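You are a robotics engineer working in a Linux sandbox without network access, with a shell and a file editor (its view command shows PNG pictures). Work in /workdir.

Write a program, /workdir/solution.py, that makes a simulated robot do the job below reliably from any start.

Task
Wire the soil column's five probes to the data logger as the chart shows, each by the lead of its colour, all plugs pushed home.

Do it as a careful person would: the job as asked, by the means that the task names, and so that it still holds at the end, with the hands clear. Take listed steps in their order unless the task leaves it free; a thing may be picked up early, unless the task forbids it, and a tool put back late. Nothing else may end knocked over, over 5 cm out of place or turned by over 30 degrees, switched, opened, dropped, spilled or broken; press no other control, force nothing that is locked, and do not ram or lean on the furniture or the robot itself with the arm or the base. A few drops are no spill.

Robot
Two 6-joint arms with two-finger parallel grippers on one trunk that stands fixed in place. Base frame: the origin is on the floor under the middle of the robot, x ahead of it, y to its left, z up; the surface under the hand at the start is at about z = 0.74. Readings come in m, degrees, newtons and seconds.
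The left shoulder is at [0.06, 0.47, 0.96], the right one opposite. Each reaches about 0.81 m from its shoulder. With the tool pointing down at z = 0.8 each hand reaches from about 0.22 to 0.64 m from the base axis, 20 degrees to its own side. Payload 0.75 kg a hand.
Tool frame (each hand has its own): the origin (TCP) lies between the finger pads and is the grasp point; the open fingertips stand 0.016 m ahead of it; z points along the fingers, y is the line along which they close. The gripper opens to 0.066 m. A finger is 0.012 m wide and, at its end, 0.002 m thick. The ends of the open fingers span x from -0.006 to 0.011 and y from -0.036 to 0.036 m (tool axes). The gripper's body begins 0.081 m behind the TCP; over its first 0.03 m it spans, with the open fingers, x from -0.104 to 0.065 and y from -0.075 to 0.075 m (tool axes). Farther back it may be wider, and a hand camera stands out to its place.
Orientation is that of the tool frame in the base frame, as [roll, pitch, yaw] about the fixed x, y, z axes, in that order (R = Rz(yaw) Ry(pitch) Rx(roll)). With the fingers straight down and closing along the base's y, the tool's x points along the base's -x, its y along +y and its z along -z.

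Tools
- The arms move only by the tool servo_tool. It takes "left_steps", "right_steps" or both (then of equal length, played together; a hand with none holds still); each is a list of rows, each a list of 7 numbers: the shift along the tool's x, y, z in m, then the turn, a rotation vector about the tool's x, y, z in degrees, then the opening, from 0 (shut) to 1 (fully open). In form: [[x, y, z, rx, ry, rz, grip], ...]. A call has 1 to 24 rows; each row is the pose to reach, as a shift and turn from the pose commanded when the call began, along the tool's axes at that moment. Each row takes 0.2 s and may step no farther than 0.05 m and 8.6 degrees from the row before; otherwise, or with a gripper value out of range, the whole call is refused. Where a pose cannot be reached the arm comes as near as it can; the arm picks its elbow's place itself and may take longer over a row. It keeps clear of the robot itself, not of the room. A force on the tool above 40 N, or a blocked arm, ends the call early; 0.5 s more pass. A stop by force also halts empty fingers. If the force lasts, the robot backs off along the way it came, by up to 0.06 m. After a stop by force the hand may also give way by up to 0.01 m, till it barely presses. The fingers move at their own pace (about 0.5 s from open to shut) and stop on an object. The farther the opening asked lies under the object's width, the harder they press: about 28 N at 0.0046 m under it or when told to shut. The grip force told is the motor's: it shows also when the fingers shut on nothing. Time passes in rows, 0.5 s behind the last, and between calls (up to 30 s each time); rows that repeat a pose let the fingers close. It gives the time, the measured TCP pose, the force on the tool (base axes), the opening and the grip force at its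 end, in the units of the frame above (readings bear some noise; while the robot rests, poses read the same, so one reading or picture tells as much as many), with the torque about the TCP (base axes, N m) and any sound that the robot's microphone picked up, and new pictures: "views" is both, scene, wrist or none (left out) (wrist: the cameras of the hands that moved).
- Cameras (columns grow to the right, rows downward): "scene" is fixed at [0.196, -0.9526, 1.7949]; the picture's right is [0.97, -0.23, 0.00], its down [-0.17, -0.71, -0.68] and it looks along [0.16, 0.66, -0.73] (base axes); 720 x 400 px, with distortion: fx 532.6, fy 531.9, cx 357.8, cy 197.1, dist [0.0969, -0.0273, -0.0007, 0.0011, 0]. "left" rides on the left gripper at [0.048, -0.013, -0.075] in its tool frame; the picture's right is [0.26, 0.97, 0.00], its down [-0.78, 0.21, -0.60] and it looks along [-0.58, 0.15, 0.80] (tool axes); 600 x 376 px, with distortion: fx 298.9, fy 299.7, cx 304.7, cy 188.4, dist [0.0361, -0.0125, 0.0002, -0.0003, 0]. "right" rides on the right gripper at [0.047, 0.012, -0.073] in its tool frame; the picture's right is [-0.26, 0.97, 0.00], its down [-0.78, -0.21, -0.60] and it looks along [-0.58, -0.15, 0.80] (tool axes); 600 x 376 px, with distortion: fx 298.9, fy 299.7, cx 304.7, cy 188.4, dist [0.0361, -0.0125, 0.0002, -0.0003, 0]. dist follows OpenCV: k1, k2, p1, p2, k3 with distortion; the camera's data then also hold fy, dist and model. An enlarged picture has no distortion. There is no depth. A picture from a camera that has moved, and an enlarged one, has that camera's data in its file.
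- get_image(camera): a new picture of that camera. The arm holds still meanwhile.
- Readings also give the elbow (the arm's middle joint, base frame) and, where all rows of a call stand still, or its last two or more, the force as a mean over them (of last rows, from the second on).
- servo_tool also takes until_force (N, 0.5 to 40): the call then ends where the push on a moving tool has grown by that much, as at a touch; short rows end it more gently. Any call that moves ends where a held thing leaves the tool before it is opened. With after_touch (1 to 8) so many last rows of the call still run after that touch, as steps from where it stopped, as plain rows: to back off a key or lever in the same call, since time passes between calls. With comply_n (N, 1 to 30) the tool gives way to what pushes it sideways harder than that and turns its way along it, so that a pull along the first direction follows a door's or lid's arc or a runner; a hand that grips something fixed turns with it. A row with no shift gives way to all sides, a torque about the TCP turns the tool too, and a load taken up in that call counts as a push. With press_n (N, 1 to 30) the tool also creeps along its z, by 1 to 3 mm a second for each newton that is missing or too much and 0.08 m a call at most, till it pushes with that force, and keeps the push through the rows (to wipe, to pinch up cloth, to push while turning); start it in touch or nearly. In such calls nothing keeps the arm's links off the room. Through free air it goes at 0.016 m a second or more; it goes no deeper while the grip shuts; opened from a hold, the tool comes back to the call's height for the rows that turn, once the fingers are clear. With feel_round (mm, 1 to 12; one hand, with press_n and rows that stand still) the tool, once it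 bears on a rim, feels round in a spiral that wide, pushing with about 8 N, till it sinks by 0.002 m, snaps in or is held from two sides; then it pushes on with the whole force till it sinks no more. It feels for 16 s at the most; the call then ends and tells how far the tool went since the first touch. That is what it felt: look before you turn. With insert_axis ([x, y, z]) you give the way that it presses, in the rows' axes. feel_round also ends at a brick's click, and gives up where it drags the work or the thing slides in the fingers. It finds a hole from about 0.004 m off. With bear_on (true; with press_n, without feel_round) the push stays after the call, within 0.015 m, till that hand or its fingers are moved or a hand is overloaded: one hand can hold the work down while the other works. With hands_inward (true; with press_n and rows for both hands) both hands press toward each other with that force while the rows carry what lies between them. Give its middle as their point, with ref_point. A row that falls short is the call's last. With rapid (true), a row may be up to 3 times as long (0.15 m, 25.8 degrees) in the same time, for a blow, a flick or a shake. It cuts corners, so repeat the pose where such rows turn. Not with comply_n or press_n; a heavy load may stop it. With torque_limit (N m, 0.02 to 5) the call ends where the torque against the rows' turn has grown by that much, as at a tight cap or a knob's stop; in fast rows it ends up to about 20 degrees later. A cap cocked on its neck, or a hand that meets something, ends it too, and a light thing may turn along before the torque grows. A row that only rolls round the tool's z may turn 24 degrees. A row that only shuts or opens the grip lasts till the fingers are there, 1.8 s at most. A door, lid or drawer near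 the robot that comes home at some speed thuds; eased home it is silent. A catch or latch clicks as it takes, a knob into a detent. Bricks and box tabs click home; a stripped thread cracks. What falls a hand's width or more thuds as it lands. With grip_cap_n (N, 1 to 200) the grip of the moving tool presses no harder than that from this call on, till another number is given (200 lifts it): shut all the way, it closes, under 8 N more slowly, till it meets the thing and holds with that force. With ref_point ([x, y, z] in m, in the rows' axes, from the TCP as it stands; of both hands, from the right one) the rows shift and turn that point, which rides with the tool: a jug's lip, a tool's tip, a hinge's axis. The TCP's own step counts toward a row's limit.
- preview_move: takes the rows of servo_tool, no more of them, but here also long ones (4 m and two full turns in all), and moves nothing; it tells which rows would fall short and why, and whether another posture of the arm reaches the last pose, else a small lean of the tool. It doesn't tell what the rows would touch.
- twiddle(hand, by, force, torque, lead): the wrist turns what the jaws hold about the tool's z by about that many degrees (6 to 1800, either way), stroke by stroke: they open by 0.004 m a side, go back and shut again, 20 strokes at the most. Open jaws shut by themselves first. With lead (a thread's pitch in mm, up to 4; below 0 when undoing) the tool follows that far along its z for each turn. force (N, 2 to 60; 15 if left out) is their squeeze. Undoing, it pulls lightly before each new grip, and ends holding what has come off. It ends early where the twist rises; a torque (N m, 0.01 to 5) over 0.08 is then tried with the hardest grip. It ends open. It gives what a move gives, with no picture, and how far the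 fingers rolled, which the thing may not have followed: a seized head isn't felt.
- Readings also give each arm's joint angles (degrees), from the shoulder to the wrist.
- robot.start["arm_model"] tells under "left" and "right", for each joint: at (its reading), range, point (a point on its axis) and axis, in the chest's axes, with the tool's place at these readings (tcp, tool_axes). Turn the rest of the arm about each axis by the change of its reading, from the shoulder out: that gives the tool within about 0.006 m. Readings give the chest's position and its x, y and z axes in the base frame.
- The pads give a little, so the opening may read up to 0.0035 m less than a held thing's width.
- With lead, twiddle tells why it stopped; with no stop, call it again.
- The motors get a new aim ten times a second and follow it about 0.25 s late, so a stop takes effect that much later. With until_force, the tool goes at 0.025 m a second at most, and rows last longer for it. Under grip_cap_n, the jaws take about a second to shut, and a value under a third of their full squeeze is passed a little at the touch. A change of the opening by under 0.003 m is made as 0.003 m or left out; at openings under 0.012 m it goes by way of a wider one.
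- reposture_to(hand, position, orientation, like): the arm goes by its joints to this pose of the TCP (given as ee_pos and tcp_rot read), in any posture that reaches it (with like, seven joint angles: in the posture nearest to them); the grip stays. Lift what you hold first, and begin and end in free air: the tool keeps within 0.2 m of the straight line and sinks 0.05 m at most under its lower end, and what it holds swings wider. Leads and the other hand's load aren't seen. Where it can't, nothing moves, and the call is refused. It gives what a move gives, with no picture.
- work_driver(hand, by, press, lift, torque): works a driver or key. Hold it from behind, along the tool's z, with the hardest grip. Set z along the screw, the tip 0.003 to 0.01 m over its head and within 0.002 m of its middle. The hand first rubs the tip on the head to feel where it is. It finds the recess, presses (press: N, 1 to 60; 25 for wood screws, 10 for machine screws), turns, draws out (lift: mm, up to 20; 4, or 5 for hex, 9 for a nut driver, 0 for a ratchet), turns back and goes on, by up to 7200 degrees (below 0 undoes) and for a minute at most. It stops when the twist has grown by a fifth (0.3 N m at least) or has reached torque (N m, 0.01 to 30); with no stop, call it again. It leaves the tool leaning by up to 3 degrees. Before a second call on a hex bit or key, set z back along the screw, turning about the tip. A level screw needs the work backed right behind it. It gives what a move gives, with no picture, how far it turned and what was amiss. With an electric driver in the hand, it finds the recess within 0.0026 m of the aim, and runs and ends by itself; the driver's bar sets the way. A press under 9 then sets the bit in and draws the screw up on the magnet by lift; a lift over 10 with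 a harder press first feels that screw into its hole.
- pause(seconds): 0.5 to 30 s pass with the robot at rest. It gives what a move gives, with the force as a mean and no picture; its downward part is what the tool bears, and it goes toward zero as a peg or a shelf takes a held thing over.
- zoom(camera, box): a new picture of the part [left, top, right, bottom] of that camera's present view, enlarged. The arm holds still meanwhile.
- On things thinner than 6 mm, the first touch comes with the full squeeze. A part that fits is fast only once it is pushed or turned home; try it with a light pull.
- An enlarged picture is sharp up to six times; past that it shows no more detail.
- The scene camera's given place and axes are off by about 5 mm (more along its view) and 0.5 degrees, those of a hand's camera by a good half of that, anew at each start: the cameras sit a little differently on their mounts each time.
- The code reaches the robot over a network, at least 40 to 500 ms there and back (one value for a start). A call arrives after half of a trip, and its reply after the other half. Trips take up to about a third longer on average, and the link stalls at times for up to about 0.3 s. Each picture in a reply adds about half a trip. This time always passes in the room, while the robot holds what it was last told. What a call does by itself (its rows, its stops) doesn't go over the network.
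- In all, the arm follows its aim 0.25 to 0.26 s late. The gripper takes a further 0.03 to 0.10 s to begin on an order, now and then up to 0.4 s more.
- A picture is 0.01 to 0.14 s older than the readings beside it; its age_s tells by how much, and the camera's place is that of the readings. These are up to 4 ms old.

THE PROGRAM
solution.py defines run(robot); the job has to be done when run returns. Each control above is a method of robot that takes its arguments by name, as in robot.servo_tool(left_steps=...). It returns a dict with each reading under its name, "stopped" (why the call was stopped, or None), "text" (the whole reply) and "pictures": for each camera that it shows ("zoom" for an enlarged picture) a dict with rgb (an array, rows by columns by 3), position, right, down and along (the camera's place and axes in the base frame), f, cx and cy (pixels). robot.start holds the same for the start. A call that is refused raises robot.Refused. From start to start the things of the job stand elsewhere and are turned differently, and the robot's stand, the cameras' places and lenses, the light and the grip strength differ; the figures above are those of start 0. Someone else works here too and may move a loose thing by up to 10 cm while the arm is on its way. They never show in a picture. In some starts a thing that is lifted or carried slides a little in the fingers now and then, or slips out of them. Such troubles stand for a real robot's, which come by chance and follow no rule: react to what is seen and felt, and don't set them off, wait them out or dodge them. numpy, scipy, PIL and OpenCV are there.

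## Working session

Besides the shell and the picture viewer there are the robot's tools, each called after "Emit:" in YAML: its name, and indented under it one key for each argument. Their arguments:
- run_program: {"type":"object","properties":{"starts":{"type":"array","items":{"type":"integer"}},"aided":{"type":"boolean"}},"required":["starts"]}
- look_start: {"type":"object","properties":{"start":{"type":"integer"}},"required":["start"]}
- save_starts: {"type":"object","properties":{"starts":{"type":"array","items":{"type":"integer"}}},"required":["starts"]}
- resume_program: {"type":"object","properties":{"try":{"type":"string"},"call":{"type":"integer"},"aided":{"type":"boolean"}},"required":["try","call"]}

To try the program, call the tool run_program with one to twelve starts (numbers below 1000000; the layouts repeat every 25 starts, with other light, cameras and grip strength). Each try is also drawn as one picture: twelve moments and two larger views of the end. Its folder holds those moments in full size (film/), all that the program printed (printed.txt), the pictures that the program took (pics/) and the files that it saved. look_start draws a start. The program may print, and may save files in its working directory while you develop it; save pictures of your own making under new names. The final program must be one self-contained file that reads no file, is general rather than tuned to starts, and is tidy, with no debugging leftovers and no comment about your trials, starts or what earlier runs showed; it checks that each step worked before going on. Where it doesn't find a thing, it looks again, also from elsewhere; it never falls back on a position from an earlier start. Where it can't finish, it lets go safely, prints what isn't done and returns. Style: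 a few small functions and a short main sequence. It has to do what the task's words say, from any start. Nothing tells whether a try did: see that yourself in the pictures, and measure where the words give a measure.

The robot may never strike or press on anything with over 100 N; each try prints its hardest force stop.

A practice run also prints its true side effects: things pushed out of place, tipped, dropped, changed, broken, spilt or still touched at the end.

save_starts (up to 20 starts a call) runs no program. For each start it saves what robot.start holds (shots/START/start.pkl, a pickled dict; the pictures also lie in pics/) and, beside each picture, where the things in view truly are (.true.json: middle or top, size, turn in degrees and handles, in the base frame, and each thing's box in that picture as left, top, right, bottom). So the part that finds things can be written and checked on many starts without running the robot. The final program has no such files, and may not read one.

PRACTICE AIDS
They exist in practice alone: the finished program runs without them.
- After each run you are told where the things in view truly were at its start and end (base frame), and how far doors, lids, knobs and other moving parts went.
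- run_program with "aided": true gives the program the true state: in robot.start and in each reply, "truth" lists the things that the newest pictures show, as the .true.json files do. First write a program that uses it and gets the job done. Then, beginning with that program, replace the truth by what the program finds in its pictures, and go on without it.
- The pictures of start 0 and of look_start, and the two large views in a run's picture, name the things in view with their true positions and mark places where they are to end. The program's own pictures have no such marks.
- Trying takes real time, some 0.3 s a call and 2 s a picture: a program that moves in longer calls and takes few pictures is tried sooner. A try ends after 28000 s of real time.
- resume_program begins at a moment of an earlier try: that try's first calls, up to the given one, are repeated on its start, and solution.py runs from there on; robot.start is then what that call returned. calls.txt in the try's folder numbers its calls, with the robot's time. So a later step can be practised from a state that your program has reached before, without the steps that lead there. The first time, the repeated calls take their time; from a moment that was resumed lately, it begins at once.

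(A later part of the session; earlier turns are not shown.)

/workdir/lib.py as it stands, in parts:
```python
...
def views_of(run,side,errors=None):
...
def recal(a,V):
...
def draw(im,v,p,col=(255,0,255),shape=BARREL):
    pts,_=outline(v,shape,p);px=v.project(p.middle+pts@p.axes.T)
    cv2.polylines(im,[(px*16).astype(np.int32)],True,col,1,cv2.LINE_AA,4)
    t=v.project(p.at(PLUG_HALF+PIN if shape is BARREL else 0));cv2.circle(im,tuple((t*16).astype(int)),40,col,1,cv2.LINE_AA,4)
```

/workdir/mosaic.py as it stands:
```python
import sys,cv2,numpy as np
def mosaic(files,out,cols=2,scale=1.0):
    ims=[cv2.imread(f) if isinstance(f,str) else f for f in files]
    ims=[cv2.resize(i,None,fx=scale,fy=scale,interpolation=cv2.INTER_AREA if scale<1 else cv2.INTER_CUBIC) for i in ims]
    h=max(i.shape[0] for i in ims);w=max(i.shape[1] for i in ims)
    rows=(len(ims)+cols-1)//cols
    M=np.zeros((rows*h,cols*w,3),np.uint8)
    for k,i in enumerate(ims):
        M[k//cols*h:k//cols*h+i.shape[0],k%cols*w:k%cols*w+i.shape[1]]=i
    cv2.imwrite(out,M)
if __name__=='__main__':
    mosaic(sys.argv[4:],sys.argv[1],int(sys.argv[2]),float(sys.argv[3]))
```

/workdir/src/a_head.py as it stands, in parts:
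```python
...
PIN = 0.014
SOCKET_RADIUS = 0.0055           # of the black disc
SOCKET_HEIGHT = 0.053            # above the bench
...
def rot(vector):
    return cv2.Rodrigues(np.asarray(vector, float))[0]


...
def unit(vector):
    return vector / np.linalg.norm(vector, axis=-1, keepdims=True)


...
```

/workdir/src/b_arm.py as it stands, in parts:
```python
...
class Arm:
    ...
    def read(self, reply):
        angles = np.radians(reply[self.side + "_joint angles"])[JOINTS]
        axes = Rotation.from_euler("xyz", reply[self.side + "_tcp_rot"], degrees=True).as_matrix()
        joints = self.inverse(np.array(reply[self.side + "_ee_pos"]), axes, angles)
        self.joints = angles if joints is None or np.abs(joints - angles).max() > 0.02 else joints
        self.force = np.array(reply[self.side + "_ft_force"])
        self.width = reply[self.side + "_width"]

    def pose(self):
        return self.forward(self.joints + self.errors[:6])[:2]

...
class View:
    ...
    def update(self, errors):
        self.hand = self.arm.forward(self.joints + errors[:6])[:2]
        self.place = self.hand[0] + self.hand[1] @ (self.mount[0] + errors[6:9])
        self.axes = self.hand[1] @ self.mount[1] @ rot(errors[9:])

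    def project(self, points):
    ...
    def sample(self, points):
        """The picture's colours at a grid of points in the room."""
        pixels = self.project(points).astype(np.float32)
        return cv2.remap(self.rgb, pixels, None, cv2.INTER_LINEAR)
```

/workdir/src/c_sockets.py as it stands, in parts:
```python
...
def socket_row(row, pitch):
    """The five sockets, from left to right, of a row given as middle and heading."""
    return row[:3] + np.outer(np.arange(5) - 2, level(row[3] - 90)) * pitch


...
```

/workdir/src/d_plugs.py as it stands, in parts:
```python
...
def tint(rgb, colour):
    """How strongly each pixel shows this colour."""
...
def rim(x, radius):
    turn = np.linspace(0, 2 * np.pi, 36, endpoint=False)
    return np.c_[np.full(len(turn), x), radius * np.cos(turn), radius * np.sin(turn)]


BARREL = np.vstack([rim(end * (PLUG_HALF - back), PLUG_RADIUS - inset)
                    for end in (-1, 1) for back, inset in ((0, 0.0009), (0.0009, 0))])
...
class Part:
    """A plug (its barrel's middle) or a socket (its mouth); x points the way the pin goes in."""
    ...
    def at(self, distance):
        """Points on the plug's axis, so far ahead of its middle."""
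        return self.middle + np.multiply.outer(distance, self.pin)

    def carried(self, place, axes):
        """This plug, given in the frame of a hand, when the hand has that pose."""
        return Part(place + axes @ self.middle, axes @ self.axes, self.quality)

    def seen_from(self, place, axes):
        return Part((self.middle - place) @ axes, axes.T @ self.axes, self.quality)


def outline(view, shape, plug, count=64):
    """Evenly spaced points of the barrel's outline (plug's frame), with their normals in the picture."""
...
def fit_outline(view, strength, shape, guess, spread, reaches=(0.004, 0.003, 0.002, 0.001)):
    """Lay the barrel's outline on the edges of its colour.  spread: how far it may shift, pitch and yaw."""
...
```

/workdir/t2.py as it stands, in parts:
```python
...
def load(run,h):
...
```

```bash
cd /workdir; cat runs/008_start0/out.txt; tail -n 32 runs/008_start12/out.txt; cat > show.py <<'EOF'
import sys,pickle,cv2,numpy as np
from mosaic import mosaic
run=sys.argv[1];lo=int(sys.argv[2]);hi=int(sys.argv[3]);cols=int(sys.argv[4]) if len(sys.argv)>4 else 3;sc=float(sys.argv[5]) if len(sys.argv)>5 else 1
L=pickle.load(open(run+'/log.pkl','rb'));ims=[]
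for i,(n,k,o) in enumerate(L):
    if lo<=i<=hi:
        for c,p in o.get('pictures',{}).items():
            im=np.ascontiguousarray(p['rgb'][...,::-1]);cv2.putText(im,'%d %s'%(i,c),(5,25),0,0.8,(0,255,255),2);ims.append(im)
mosaic(ims,'v/a.png',cols,sc)
EOF
python3 show.py runs/008_start0 15 40 4 0.75
```

```text
   1 r to [ 0.38 -0.15  0.92] err [-0.1 -0.3  0.3] [-0.   0.2 -0.2] F [0.9 1.2 3.6] w 0.0661 t 3.3 
   2 r to [ 0.4329 -0.1755  0.9248] err [-0.7 -0.5 -1.7] [0.  0.2 0.2] F [-5.  -5.2  1.4] w 0.0661 t 4.8 
   3 r to [ 0.5035 -0.2986  0.8945] err [ 0.2  3.  -1.7] [0.6 0.2 0.4] F [-7.2 -1.2  0.5] w 0.0661 t 8.2 
   4 r to [ 0.5426 -0.2943  0.8985] err [-0.3  0.3 -3.5] [ 0.2  0.6 -0. ] F [-9.6 -0.6 -0.5] w 0.0661 t 10.5 
   5 r to [ 0.4937 -0.2322  0.9106] err [ 0.7  1.  -7.7] [-0.5  0.9  0.1] F [ 9.1  6.6 -1.4] w 0.0661 t 13.2 
   6 r to [ 0.5424 -0.2579  0.9226] err [-1.4 -0.6  4.1] [ 0.2 -0.4  0.1] F [-11.4  -5.2  -2.1] w 0.0661 t 15.9 
   7 r to [ 0.5073 -0.2406  0.9161] err [ 0.4 -0.4 -4.3] [-0.3  0.6  0. ] F [ 9.3  4.  -1.1] w 0.0661 t 18.1 
   8 r to [ 0.503  -0.2223  0.8838] err [ 1.  -0.4 -0.5] [-0.1 -0.2 -0.2] F [ 8.   5.  -3.3] w 0.0661 t 20.6 
   9 r to [ 0.5092 -0.3034  0.8802] err [-0.4  0.  -0.2] [0.6 0.  0.3] F [ 7.   2.4 -2.6] w 0.0661 t 22.3 
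right cal [-0.   -0.02 -0.15  0.94 -0.38  0.94] [ 5.   0.4 -8.3] [0.2  0.2  0.54] [ 0.5415 -0.2373  0.7957  0.4506] 24 [0.17 0.3 ] [5, 4, 0, 4, 0, 3, 5, 3]
sockets [[ 0.5408  0.5412  0.5415  0.5419  0.5422]
 [-0.1473 -0.1923 -0.2373 -0.2823 -0.3273]
 [ 0.7957  0.7957  0.7957  0.7957  0.7957]]
{'name': 'blue plug', 'centre': [0.38, -0.329, 0.747], 'size': [0.014, 0.014, 0.054], 'yaw': -180.0, 'tilt': 90, 'foot_top_z': [0.739, 0.755]}
   10 r to [ 0.3777 -0.3199  0.8282] err [ 1.3 -1.   3.8] [-0.2 -0.6 -0.2] F [ 6.4  3.  -3.5] w 0.0661 t 26.2 
plug [ 0.3813 -0.3265  0.7475] -88.95136942703839 0.890625 0.5701321
   11 r to [ 0.3812 -0.3235  0.7849] err [ 0.7 -1.1  4.7] [-0.  -0.5  0.1] F [-5.3 -3.4  2.2] w 0.0318 t 28.1 
plug [ 0.3814 -0.3263  0.7478] -88.19866939692994 0.875
   12 r to [ 0.3813 -0.3233  0.7673] err [ 1.6 -0.8  0.9] [-0.  -0.4 -0.5] F [-3.9 -3.6  2.6] w 0.0318 t 29.2 
   13 r to [ 0.3813 -0.3233  0.7473] err [ 2.4  0.1 11.4] [-0.3 -0.5  0.1] F [-0.2  0.6  4. ] w 0.0322 t 31.0 
held [-0.0003 -0.0025  0.0113] [-0.9805 -0.002   0.1964] 0.0126
   15 r to [ 0.3836 -0.323   0.8186] err [-1.5 -1.2  1.6] [-0.4  0.3 -0.1] F [-1.3 -0.1 -5.5] w 0.0126 t 33.5 
held [-0.0011 -0.0002  0.012 ] [-0.982   0.0108  0.1888] 0.71875
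   17 r to [ 0.4399 -0.3299  0.8271] err [-2.6 -1.1  0.6] [ 0.1  0.6 -0.6] F [ 7.5  2.7 -3.8] w 0.0126 t 38.1 
   18 r to [ 0.4599 -0.3297  0.8071] err [ 0.1 -1.4  3.5] [ 0.3 -0.5  0. ] F [-6.5 -2.   1.9] w 0.0126 t 39.3 
gap 0.05 socket [ 0.5277 -0.3275  0.8041] 1.0 held [-0.0007 -0.0001  0.0122] [-0.9777  0.0009  0.2102] 0.71875 tip-socket [-35.2415  -1.4335  -4.7068]
   20 r to [ 0.4654 -0.3298  0.8155] err [ 0.1  0.1 -0.9] [0.1 0.  0.1] F [-7.8 -1.4  0.8] w 0.0126 t 40.9 
gap 0.03 socket [ 0.5278 -0.3273  0.8046] 1.0 held [-0.0009  0.      0.0125] [-0.9803  0.0007  0.1978] 0.71875 tip-socket [-30.0564  -0.3169  -1.4384]
   22 r to [ 0.4805 -0.3295  0.8161] err [-1.4 -0.4 -0.1] [ 0.2  0.2 -0.1] F [-7.6 -2.   2.1] w 0.0126 t 42.5 
gap 0.015 socket [ 0.5288 -0.3275  0.8055] 1.0 held [-0.001  -0.0002  0.0117] [-0.9763  0.0023  0.2165] 0.703125 tip-socket [-17.3899  -0.4012  -1.1085]
   24 r to [ 0.4915 -0.3295  0.817 ] err [ 0.6 -1.5  0. ] [-0.3  0.   0.2] F [-8.8 -1.2  1.2] w 0.0126 t 44.1 
gap 0.005 socket [ 0.5298 -0.3274  0.8058] 1.0 held [-0.0006  0.0001  0.0119] [-0.9778  0.0053  0.2096] 0.734375 tip-socket [-5.3416 -1.5337 -0.279 ]
26 t: 46.4
left_ee_pos: [0.2807, 0.0732, 1.0597]
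left_tcp_rot: [179.5, -0.3, 180.0]
left_ft_force: [0.0, -0.4, -0.1]
left_mean force: [0.05, -0.08, 0.05]
left_torque: [0.02, 0.02, -0.03]
left_width: 0.0661
left_grip_force: 0.2
left_joint angles: [60.9, 20.0, 0.0, 62.8, 0.1, 97.8, 60.8]
left_elbow: [0.1 
 tip [ 9.3385 -0.7181 -1.0507] [-7.9 -1.2  1.9] 46.4
28 t: 64.6
left_ee_pos: [0.2806, 0.0735, 1.0591]
left_tcp_rot: [179.4, -0.4, 180.0]
left_ft_force: [0.8, -1.3, 0.8]
left_mean force: [0.57, -0.9, 0.55]
left_torque: [-0.01, 0.0, 0.03]
left_width: 0.0661
left_grip_force: 0.0
left_joint angles: [60.9, 20.0, 0.0, 62.9, 0.1, 97.8, 60.8]
left_elbow: [0.137, 
 tip [19.0025  0.2813 -3.5199] [-25.4  -0.2  -4. ] 64.6
30 t: 66.2
left_ee_pos: [0.2806, 0.0735, 1.0591]
left_tcp_rot: [179.4, -0.4, 180.0]
left_ft_force: [0.7, -0.9, 0.3]
left_mean force: [0.82, -1.32, 0.55]
left_torque: [-0.01, -0.01, 0.02]
left_width: 0.0661
left_grip_force: 0.0
left_joint angles: [60.9, 20.0, 0.0, 62.9, 0.1, 97.8, 60.8]
left_elbow: [0.1 
 tip [29.2091 -4.8269  2.5145] [-9.6  0.8 -2.4] 66.2
   32 r to [ 0.5074 -0.3351  0.8716] err [ 5.2 -4.   8.5]  F [ 8.9  2.1 -1.8] w 0.0238 t 67.9 
   33 r to [ 0.5326 -0.3389  0.9001] err [ 0.2 -2.2 13.3]  F [-8.3 -2.7 -1.3] w 0.0658 t 69.6 
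left_ft_force: [0.4, -0.5, 0.1]
left_mean force: [-0.17, -0.13, -0.19]
left_torque: [-0.01, -0.01, 0.01]
left_width: 0.066
left_grip_force: 0.1
left_joint angles: [53.8, 26.8, 0.0, 58.4, 0.2, 95.6, 53.8]
left_elbow: [0. 
 tip [ 9.1608 -0.7715 -1.1385] [-9.6 -0.8  0.9] 53.5
28 t: 68.5
left_ee_pos: [0.3457, 0.0782, 1.026]
left_tcp_rot: [179.5, -0.6, -180.0]
left_ft_force: [0.3, 0.5, -0.2]
left_mean force: [-0.02, 0.01, 0.01]
left_torque: [0.0, 0.0, 0.0]
left_width: 0.066
left_grip_force: 0.1
left_joint angles: [53.8, 26.8, 0.0, 58.4, 0.2, 95.6, 53.8]
left_elbow: [0.1711, 0 
 tip [32.391  -2.5325 15.3869] [0.5 0.9 5.6] 68.5
30 t: 70.5
left_ee_pos: [0.3457, 0.0782, 1.026]
left_tcp_rot: [179.5, -0.6, -180.0]
left_ft_force: [0.4, -0.2, -0.6]
left_mean force: [-0.14, -0.02, -0.28]
left_torque: [-0.01, -0.02, 0.0]
left_width: 0.066
left_grip_force: 0.0
left_joint angles: [53.8, 26.8, 0.0, 58.4, 0.2, 95.6, 53.8]
left_elbow: [0. 
 tip [31.6862 -0.8524 15.3974] [3.4 2.  2.5] 70.5
   32 r to [ 0.5518 -0.331   0.8775] err [-1.6 -0.3 -1.4]  F [10.9  2.8 -1.8] w 0.0235 t 72.5 
   33 r to [ 0.5702 -0.3313  0.8962] err [-3.5 -1.5  4.1]  F [-6.3 -0.8 -0.5] w 0.0655 t 74.4 
```

View /workdir/v/a.png

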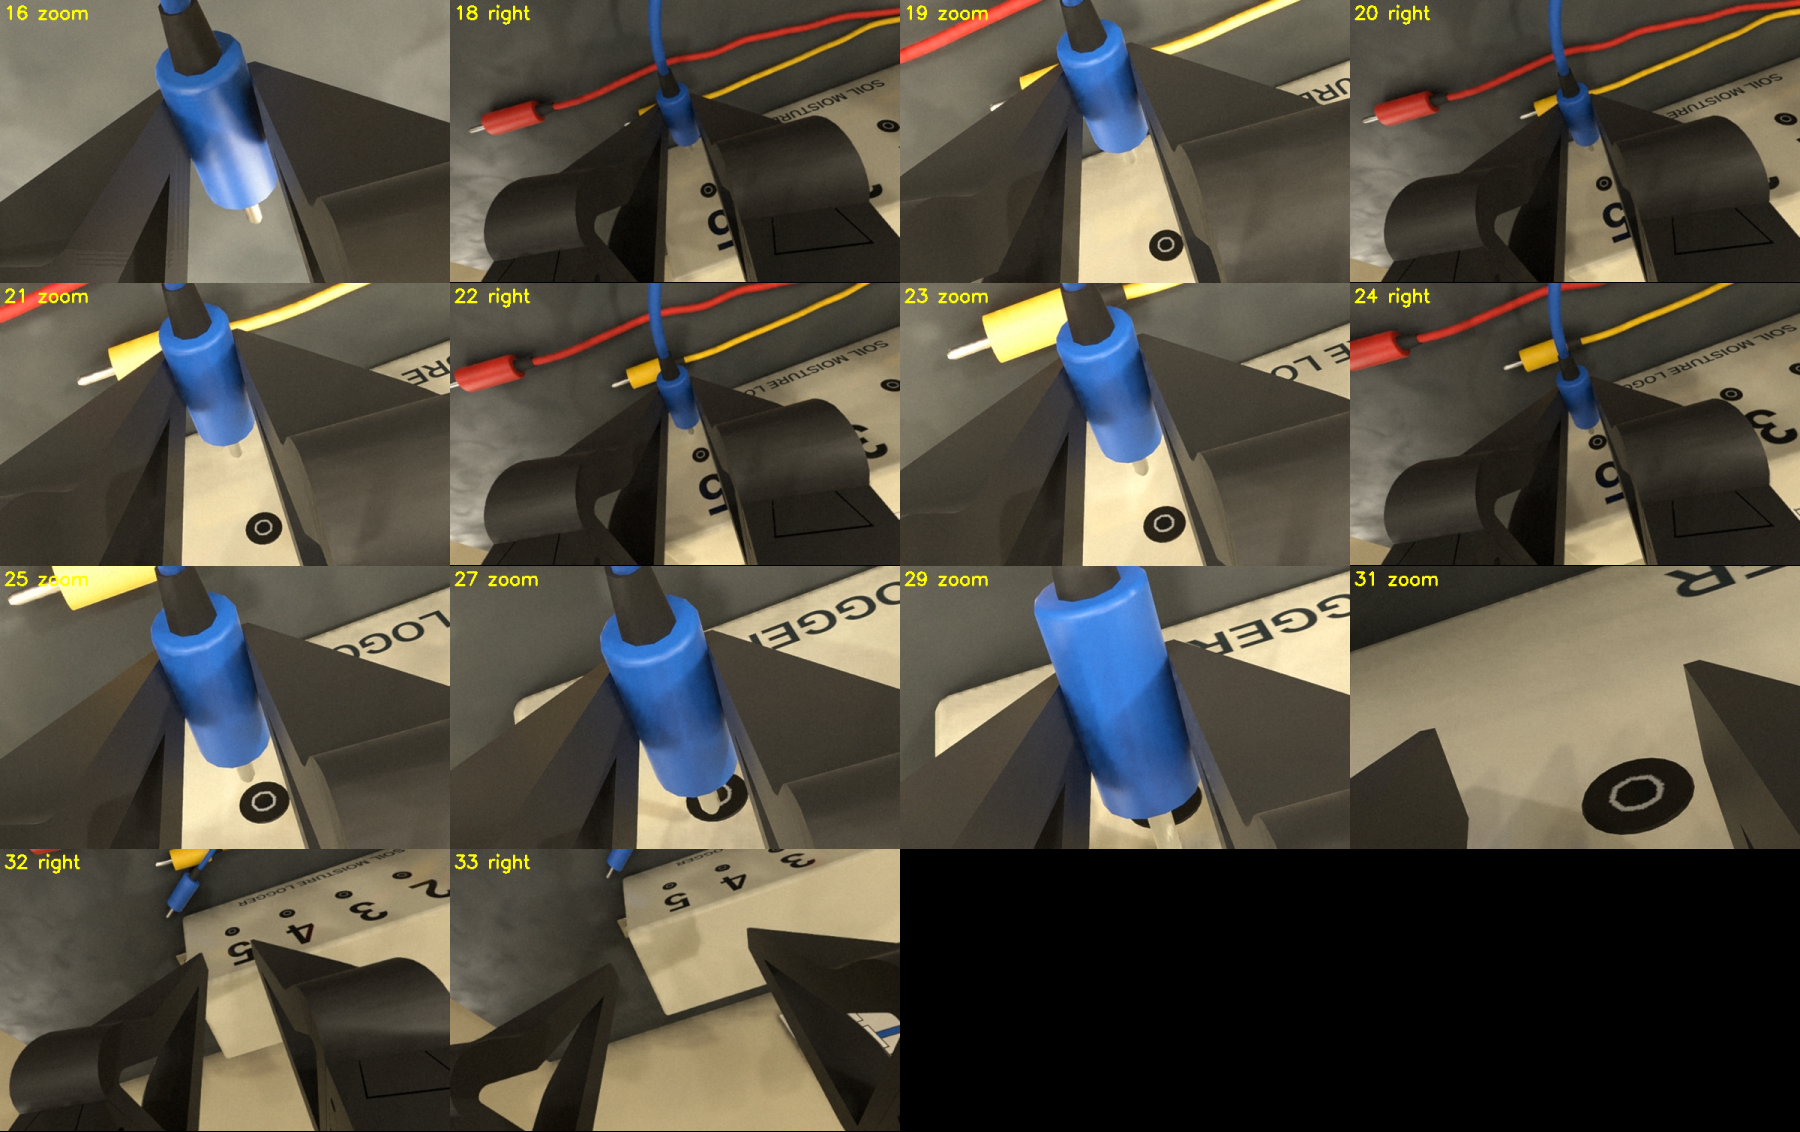

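```bash
cd /workdir; cat > t12.py <<'EOF'
from lib import *
import re
for run in ('runs/008_start0','runs/008_start12'):
    L=pickle.load(open(run+'/log.pkl','rb'))
    for i in (13,26,28):
        t=L[i][2]['text'];print(i,L[i][2]['stopped'],[l for l in t.split('\n') if not re.match('left_|right_|chest|t:|truth',l)][:8],[k for k in L[i][2] if not k.startswith(('left','right'))])
    a,V=views_of(run,'right');S=[v for v in V if 1<=v.call<=9];row=recal(a,S)
    so=socket_row(row,0.045)[4];ims=[]
    for v in V:
        if v.zoom and v.call in (19,21,23,25,31):
            v.update(a.errors)
            value=cv2.GaussianBlur(v.rgb.max(2).astype(np.float32),(0,0),0.6)
            for r,th in ((0.006,0),(0.006,0.0006)):
                shape=np.vstack([rim(0,r),rim(th,r)])
                s=fit_outline(v,value.max()-value,shape,Part(so,np.eye(3)),[0.01,0.01,0.01,0.005,0.005],(0.006,0.003,0.002,0.001))
                print(v.call,r,th,((s.middle-so)*1000).round(2),s.quality)
            g=np.arange(-0.008,0.008,0.00004)
            grid=s.middle+np.stack(np.broadcast_arrays(0*g[:,None],-g[None],-g[:,None]),-1)
            im=v.sample(grid)[...,::-1].copy();cv2.circle(im,(200,200),150,(0,0,255),1);cv2.circle(im,(200,200),50,(0,0,255),1);ims.append(im)
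    mosaic(ims,'v/a_%s.png'%run[-1],5)
mosaic(['v/a_0.png','v/a_2.png'],'v/a.png',1)
EOF
python3 t12.py
```

```text
13 stopped in row 5 (right hand): the force on the tool changed by as much as was asked; the commanded pose now lies on the row's line, as far along as the tool got ["right joints allow a turn about the tool's z of: [40.0, -310.0]", "stopped in row 5 (right hand): the force on the tool changed by as much as was asked; the commanded pose now lies on the row's line, as far along as the tool got"] ['stopped', 'text', 't', 'chest position', 'chest axes', 'stopped in row 5 (right hand)', 'truth', 'pictures']
26 None ["right joints allow a turn about the tool's z of: [160.0, -180.0]"] ['stopped', 'text', 't', 'chest position', 'chest axes', 'truth', 'pictures']
28 None ["right joints allow a turn about the tool's z of: [170.0, -180.0]", 'the right tool went since the first touch: [0.0057, -0.0009, 0.0018]'] ['stopped', 'text', 't', 'the right tool went since the first touch', 'chest position', 'chest axes', 'truth', 'pictures']
right [-0.   -0.03 -0.15  0.94 -0.37  0.9 ] [ 5.1  0.4 -8.3] [0.16 0.2  0.58] [ 0.5415 -0.2373  0.7958  0.4549] 26 [0.19 0.41]
19 0.006 0 [-2.48  0.02  1.55] 1.0
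19 0.006 0.0006 [-0.22  0.08  0.1 ] 1.0
21 0.006 0 [-2.75  0.11  1.63] 1.0
21 0.006 0.0006 [-0.35  0.15 -0.07] 1.0
23 0.006 0 [-2.83  0.02  2.35] 1.0
23 0.006 0.0006 [-0.47  0.06  0.47] 1.0
25 0.006 0 [-2.96  0.11  2.59] 1.0
25 0.006 0.0006 [-0.63  0.18  0.51] 1.0
31 0.006 0 [-2.56 -0.16  4.09] 1.0
31 0.006 0.0006 [-0.22  0.1   0.67] 1.0
13 stopped in row 5 (right hand): the force on the tool changed by as much as was asked; the commanded pose now lies on the row's line, as far along as the tool got ["right joints allow a turn about the tool's z of: [60.0, -280.0]", "stopped in row 5 (right hand): the force on the tool changed by as much as was asked; the commanded pose now lies on the row's line, as far along as the tool got"] ['stopped', 'text', 't', 'chest position', 'chest axes', 'stopped in row 5 (right hand)', 'truth', 'pictures']
26 None ["right joints allow a turn about the tool's z of: [160.0, -180.0]"] ['stopped', 'text', 't', 'chest position', 'chest axes', 'truth', 'pictures']
28 stopped in row 5 (right hand): it sank and bears again, or is held from two sides; the commanded pose is now the measured one ["right joints allow a turn about the tool's z of: [160.0, -180.0]", 'the right tool went since the first touch: [0.0195, -0.0018, 0.0201]', 'stopped in row 5 (right hand): it sank and bears again, or is held from two sides; the commanded pose is now the measured one'] ['stopped', 'text', 't', 'the right tool went since the first touch', 'chest position', 'chest axes', 'stopped in row 5 (right hand)', 'truth', 'pictures']
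right [ 0.    0.52  0.19  0.22  1.31 -0.57] [ 2.   0.9 -3.8] [-0.21 -0.13 -0.38] [ 0.5832 -0.2393  0.7902 -0.162 ] 25 [0.29 1.36]
19 0.006 0 [-1.64 -0.15  1.1 ] 1.0
19 0.006 0.0006 [ 0.6  -0.17 -0.38] 1.0
21 0.006 0 [-1.88  0.11  1.17] 1.0
21 0.006 0.0006 [ 0.38  0.11 -0.42] 1.0
23 0.006 0 [-2.12  0.19  1.61] 1.0
23 0.006 0.0006 [ 0.14  0.17 -0.19] 1.0
25 0.006 0 [-2.41  0.33  2.16] 1.0
25 0.006 0.0006 [-0.16  0.32  0.16] 1.0
31 0.006 0 [-1.68  0.32  3.53] 1.0
31 0.006 0.0006 [-0.35  0.28  0.89] 1.0
```

View /workdir/v/a.png

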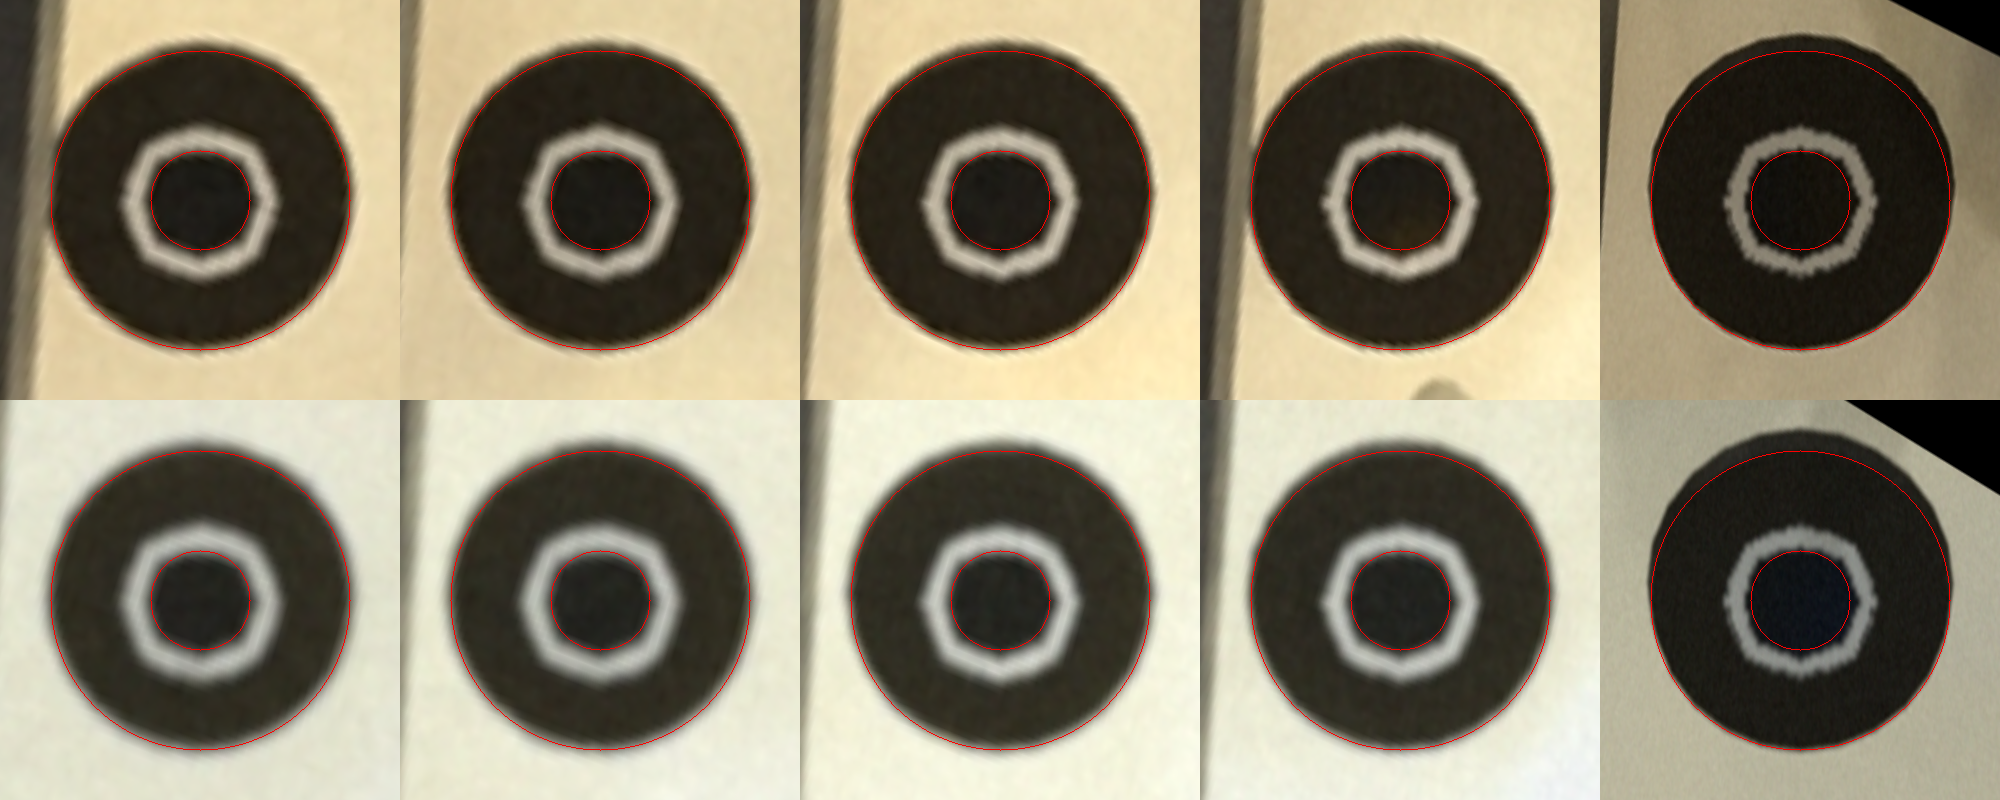

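```bash
cd /workdir; sed -i 's/SOCKET_RADIUS = 0.0055 /SOCKET_RADIUS = 0.006  /' src/a_head.py; sed -i 's/^DISC = .*/DISC = np.vstack([rim(0, SOCKET_RADIUS), rim(0.0006, SOCKET_RADIUS)])/' src/d_plugs.py; cat > t12.py <<'EOF'
from lib import *
ims=[]
for run in ('runs/008_start0','runs/008_start12'):
    a,V=views_of(run,'right');S=[v for v in V if 1<=v.call<=9];row=recal(a,S)
    held=Part(np.array([-0.001,0,0.012]),rot([0,np.radians(-168),0]))
    for v in V:
        if v.zoom and v.call in (16,25,27):
            v.update(a.errors)
            p=fit_outline(v,cv2.GaussianBlur(tint(v.rgb,'blue'),(0,0),1),BARREL,held.carried(*v.hand),[0.005,0.002,0.004,0.05,0.03])
            h=p.seen_from(*v.hand);print(h.middle,h.pin,p.quality,p.at(0.029)-socket_row(row,0.045)[4])
            im=v.rgb[...,::-1].copy();draw(im,v,p)
            pin=np.vstack([rim(0.015,0.002),rim(0.029,0.002)]);pts,_=outline(v,pin,p);px=v.project(p.middle+pts@p.axes.T)
            cv2.polylines(im,[(px*16).astype(np.int32)],True,(0,255,0),1,cv2.LINE_AA,4)
            ims.append(im[:,130:470])
mosaic(ims,'v/a.png',3,1.8)
EOF
python3 t12.py
```

```text
right [-0.   -0.03 -0.15  0.94 -0.37  0.9 ] [ 5.1  0.4 -8.3] [0.16 0.2  0.58] [ 0.5415 -0.2373  0.7958  0.4549] 26 [0.19 0.41]
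[-0.001  -0.0002  0.0119] [-0.9817  0.0101  0.1902] 0.71875 [-0.159  -0.0299  0.0156]
[-0.0005  0.0001  0.0116] [-0.9765  0.0036  0.2155] 0.734375 [-0.0185 -0.0015  0.0093]
[-0.0002 -0.0003  0.0115] [-0.9772  0.0054  0.2124] 0.6875 [-0.0041 -0.001   0.0087]
right [ 0.    0.52  0.19  0.22  1.31 -0.57] [ 2.   0.9 -3.8] [-0.21 -0.13 -0.38] [ 0.5832 -0.2393  0.7902 -0.162 ] 25 [0.29 1.36]
[-0.0004 -0.0004  0.0103] [-0.9845  0.0105  0.1749] 0.703125 [-0.0372 -0.1749  0.0167]
[-0.0006  0.0006  0.0098] [-0.9756  0.0128  0.2191] 0.703125 [-0.0179  0.0006  0.0071]
[-0.0001  0.0006  0.0098] [-0.9764  0.0171  0.2155] 0.65625 [-0.0028  0.0008  0.0076]
```

View /workdir/v/a.png

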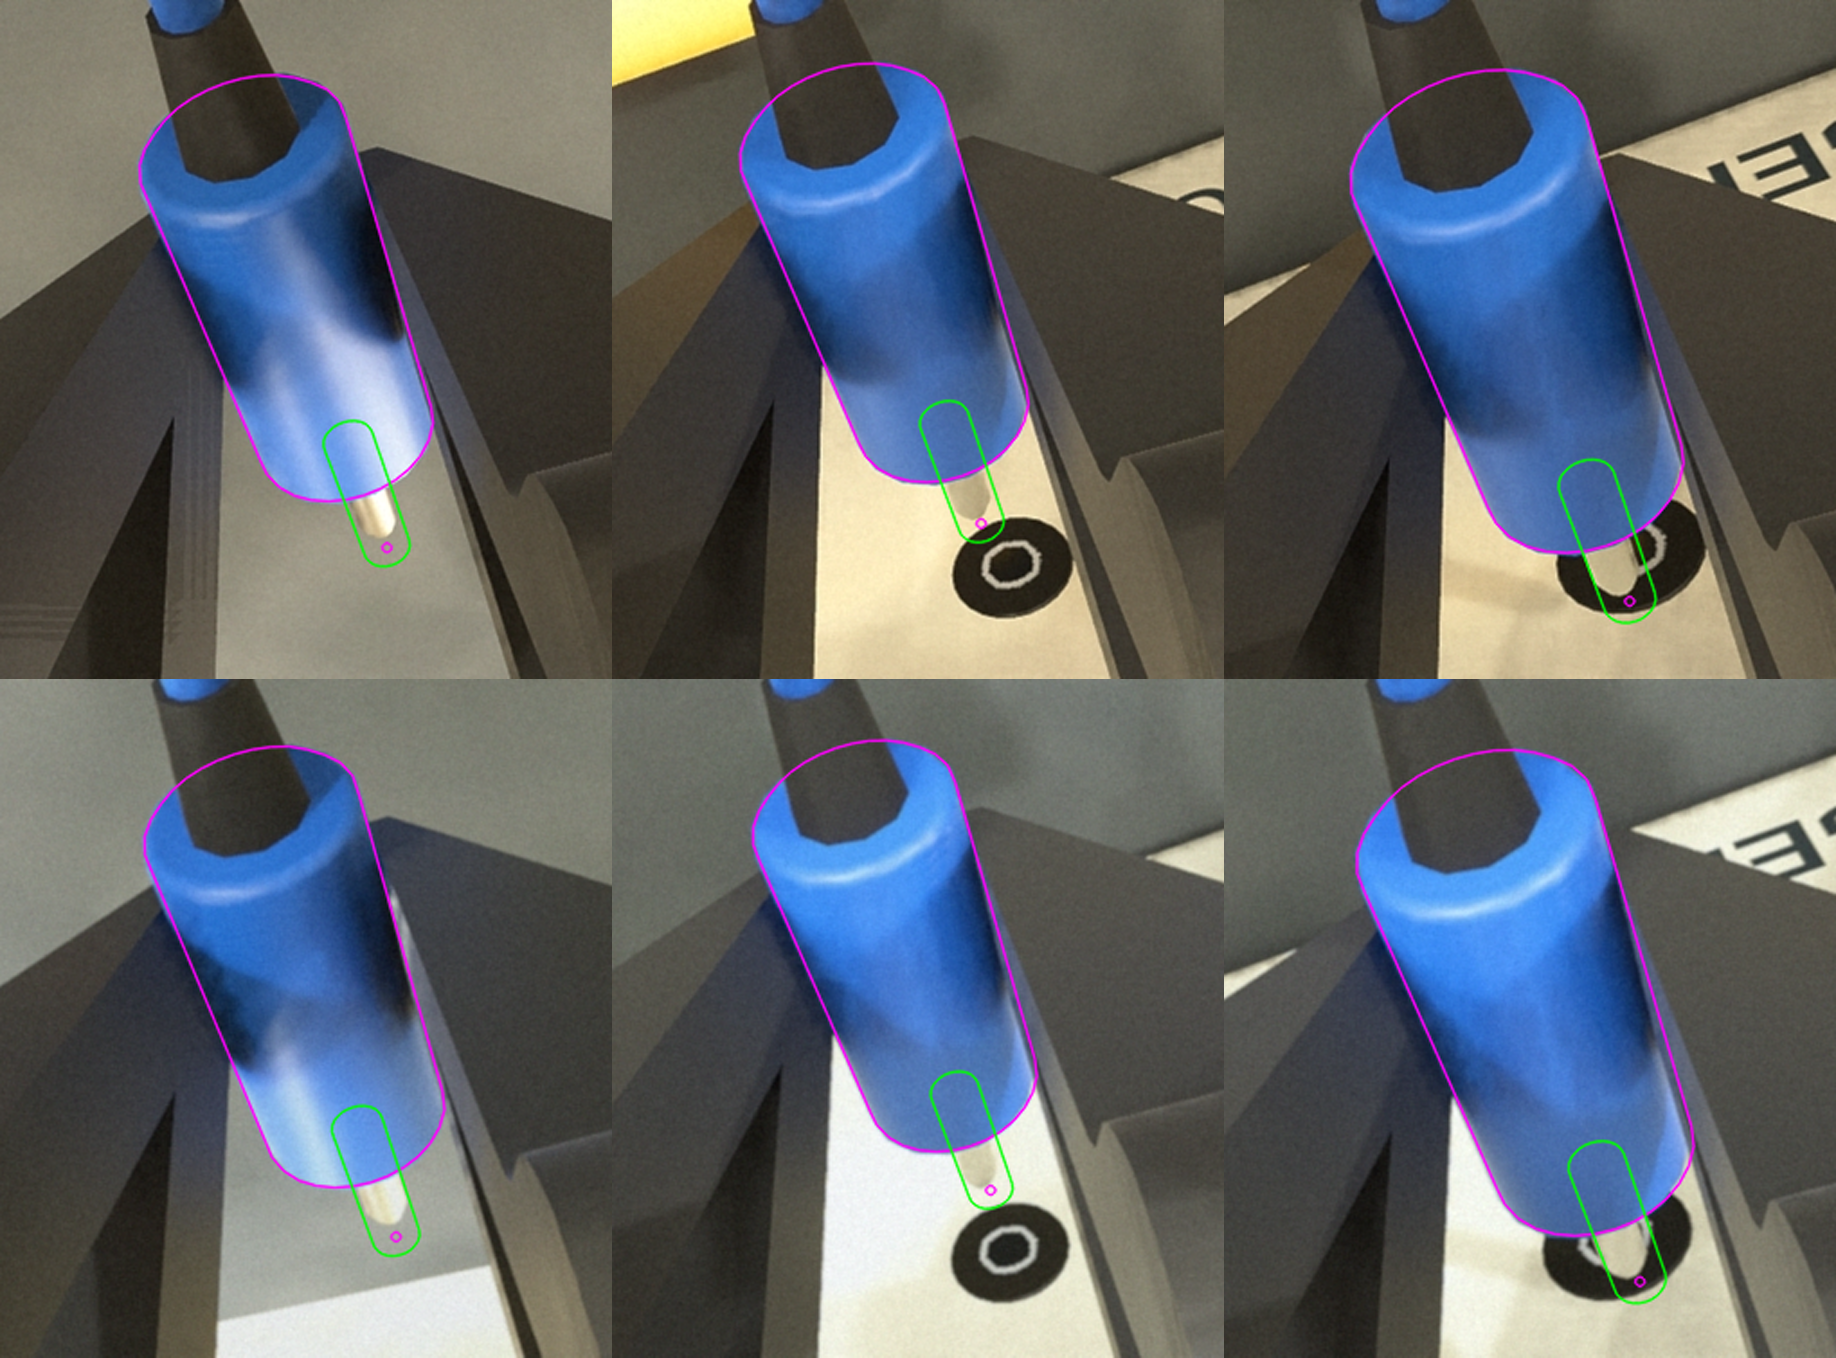

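```bash
cd /workdir; cat > t12.py <<'EOF'
from lib import *
ims=[]
a,V=views_of('runs/008_start0','right');S=[v for v in V if 1<=v.call<=9];row=recal(a,S)
for v in V:
    v.update(a.errors)
    for call,c,pos in ((23,'yellow',(0.494,-0.345)),(18,'red',(0.458,-0.431)),(20,'red',(0.458,-0.431)),(11,'blue',(0.38,-0.329)),(10,'blue',(0.38,-0.329))):
        if v.call==call:
            p=fit_outline(v,cv2.GaussianBlur(tint(v.rgb,c),(0,0),1),BARREL,Part(np.r_[pos,0.747]+[0,0.002,0],rot([0,0,-np.pi/2])),[0.01,0.01,0.0001,0.001,0.3],(0.008,0.004,0.002,0.001))
            print(p.middle,p.quality)
            g=np.arange(-0.035,0.04,0.00005);h=np.arange(-0.012,0.012,0.00005)
            side=unit(np.cross(p.pin,v.place-p.middle))
            grid=p.middle+g[None,:,None]*p.pin+h[:,None,None]*side
            im=v.sample(grid)[...,::-1].copy()
            for mm in range(-34,40,2):
                x=int((mm+35)*20);cv2.line(im,(x,225 if mm%10==0 else 235),(x,245),(0,255,0),1)
            for mm in (-7,7,-2,2): cv2.line(im,(0,240+mm*20),(1500,240+mm*20),(255,0,255),1)
            cv2.putText(im,'elev %.0f'%np.degrees(np.arccos(unit(p.middle-v.place)@p.pin)),(5,30),0,1,(0,255,255),2)
            ims.append(im)
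mosaic(ims,'v/a.png',2,0.65)
EOF
python3 t12.py
```

```text
right [-0.   -0.03 -0.15  0.94 -0.37  0.9 ] [ 5.1  0.4 -8.3] [0.16 0.2  0.58] [ 0.5415 -0.2373  0.7958  0.4549] 26 [0.19 0.41]
[ 0.3813 -0.3269  0.747 ] 0.890625
[ 0.3813 -0.3275  0.747 ] 0.8125
[ 0.4613 -0.428   0.747 ] 0.859375
[ 0.4613 -0.4279  0.747 ] 0.859375
[ 0.4971 -0.341   0.747 ] 0.578125
```

View /workdir/v/a.png

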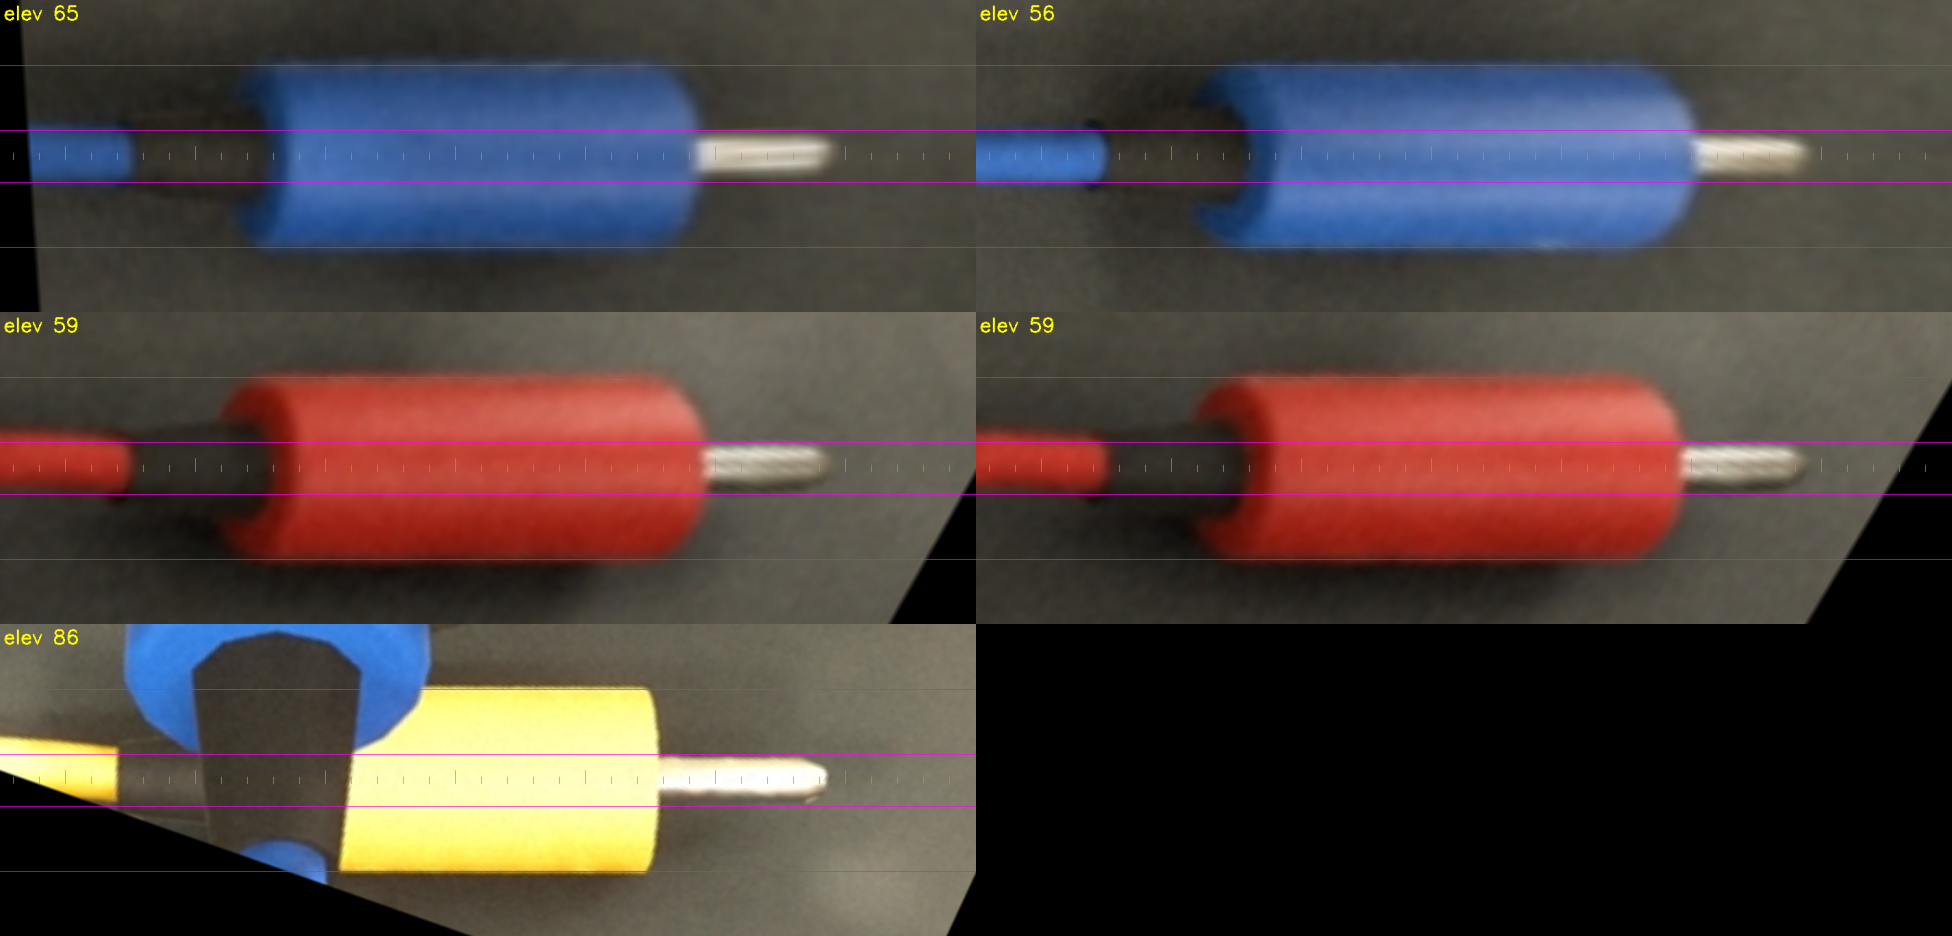

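```bash
cd /workdir; cat > t12.py <<'EOF'
from lib import *
ims=[]
def shape(h,ch,r=0.007): return np.vstack([rim(e*(h-b),r-i) for e in (-1,1) for b,i in ((0,ch),(ch,0))])
for run in ('runs/008_start0','runs/008_start12'):
    a,V=views_of(run,'right');S=[v for v in V if 1<=v.call<=9];row=recal(a,S)
    L=pickle.load(open(run+'/log.pkl','rb'));a.read(L[14][2]);p,R=a.pose();print('grasp',p,'tilt',np.degrees(np.arcsin(-R[2,0])),'plug z in hand',(p[2]-0.747)/-R[2,2])
    held=Part(np.array([-0.001,0,0.012]),rot([0,np.radians(-168),0]))
    for h_,ch in ((0.015,0.0009),(0.015,0.0005),(0.015,0.0001),(0.0155,0.0007)):
      for v in V:
        if v.zoom and v.call in (16,21,25):
            v.update(a.errors);B=shape(h_,ch)
            p=fit_outline(v,cv2.GaussianBlur(tint(v.rgb,'blue'),(0,0),1),B,held.carried(*v.hand),[0.005,0.002,0.004,0.1,0.03])
            h=p.seen_from(*v.hand);print(h_,ch,v.call,(h.middle*1000).round(1),np.degrees(h.pin[1:]).round(1),p.quality,(h.at(0.029)*1000).round(1))
            if v.call==16:
                im=v.rgb[...,::-1].copy();draw(im,v,p,shape=B)
                pin=np.vstack([rim(0.015,0.0016),rim(0.0272,0.0016),rim(0.029,0.0005)]);pts,_=outline(v,pin,p);px=v.project(p.middle+pts@p.axes.T)
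                cv2.polylines(im,[(px*16).astype(np.int32)],True,(0,255,0),1,cv2.LINE_AA,4)
                ims.append(im[20:340,180:420])
mosaic(ims,'v/a.png',4,1.8)
EOF
python3 t12.py
```

```text
right [-0.   -0.03 -0.15  0.94 -0.37  0.9 ] [ 5.1  0.4 -8.3] [0.16 0.2  0.58] [ 0.5415 -0.2373  0.7958  0.4549] 26 [0.19 0.41]
grasp [ 0.3837 -0.323   0.7587] tilt 15.258979298183437 plug z in hand 0.012155025664987796
0.015 0.0009 16 [-1.  -0.2 12. ] [ 0.6 10.5] 0.71875 [-29.5   0.1  17.3]
0.015 0.0009 21 [-0.7  0.  12.2] [-0.1 11.9] 0.71875 [-29.1   0.   18.2]
0.015 0.0009 25 [-0.4  0.1 11.6] [ 0.2 12.5] 0.734375 [-28.7   0.2  17.9]
0.015 0.0005 16 [-1.4 -0.3 12.5] [ 0.3 12.3] 0.71875 [-29.7  -0.1  18.7]
0.015 0.0005 21 [-1.1 -0.  12.7] [-0.4 13.6] 0.71875 [-29.3  -0.3  19.6]
0.015 0.0005 25 [-0.8  0.  12.1] [-0.2 14.1] 0.734375 [-28.9  -0.1  19.2]
0.015 0.0001 16 [-1.7 -0.3 12.8] [-0.1 14.3] 0.71875 [-29.7  -0.4  20. ]
0.015 0.0001 21 [-1.3 -0.1 13. ] [-0.8 15.4] 0.71875 [-29.3  -0.5  20.8]
0.015 0.0001 25 [-1.1 -0.  12.4] [-0.5 15.7] 0.734375 [-29.   -0.3  20.4]
0.0155 0.0007 16 [-1.6 -0.3 12.7] [-0.  13.8] 0.71875 [-29.7  -0.3  19.7]
0.0155 0.0007 21 [-1.3 -0.1 12.9] [-0.7 14.9] 0.71875 [-29.3  -0.4  20.5]
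0.0155 0.0007 25 [-1.  -0.  12.4] [-0.5 15.3] 0.734375 [-29.   -0.2  20.1]
right [ 0.    0.52  0.19  0.22  1.31 -0.57] [ 2.   0.9 -3.8] [-0.21 -0.13 -0.38] [ 0.5832 -0.2393  0.7902 -0.162 ] 25 [0.29 1.36]
grasp [ 0.5459 -0.4714  0.7528] tilt 15.23962270650121 plug z in hand 0.006061717815542599
0.015 0.0009 16 [-0.5 -0.4 10.5] [0.7 9.6] 0.6875 [-29.1  -0.1  15.3]
0.015 0.0009 21 [-0.2  0.1  9.8] [ 0.2 12.7] 0.75 [-28.5   0.2  16.2]
0.015 0.0009 25 [-0.6  0.6  9.7] [ 0.7 12.7] 0.703125 [-28.8   0.9  16.2]
0.015 0.0005 16 [-0.8 -0.5 10.9] [ 0.3 11.6] 0.671875 [-29.2  -0.3  16.8]
0.015 0.0005 21 [-0.5  0.  10.2] [-0.2 14.4] 0.765625 [-28.6  -0.1  17.5]
0.015 0.0005 25 [-1.   0.4 10.4] [ 0.2 14.1] 0.75 [-29.1   0.5  17.5]
0.015 0.0001 16 [-1.1 -0.5 11.2] [-0.1 13.5] 0.671875 [-29.3  -0.5  18. ]
0.015 0.0001 21 [-0.8 -0.  10.5] [-0.6 16. ] 0.75 [-28.7  -0.3  18.7]
0.015 0.0001 25 [-1.4  0.3 11. ] [-0.2 15.4] 0.765625 [-29.3   0.2  18.8]
0.0155 0.0007 16 [-1.  -0.5 11. ] [ 0.  13.3] 0.671875 [-29.2  -0.5  17.8]
0.0155 0.0007 21 [-0.8 -0.  10.5] [-0.5 15.6] 0.75 [-28.7  -0.3  18.4]
0.0155 0.0007 25 [-1.3  0.3 10.9] [-0.1 15.1] 0.765625 [-29.3   0.2  18.5]
```

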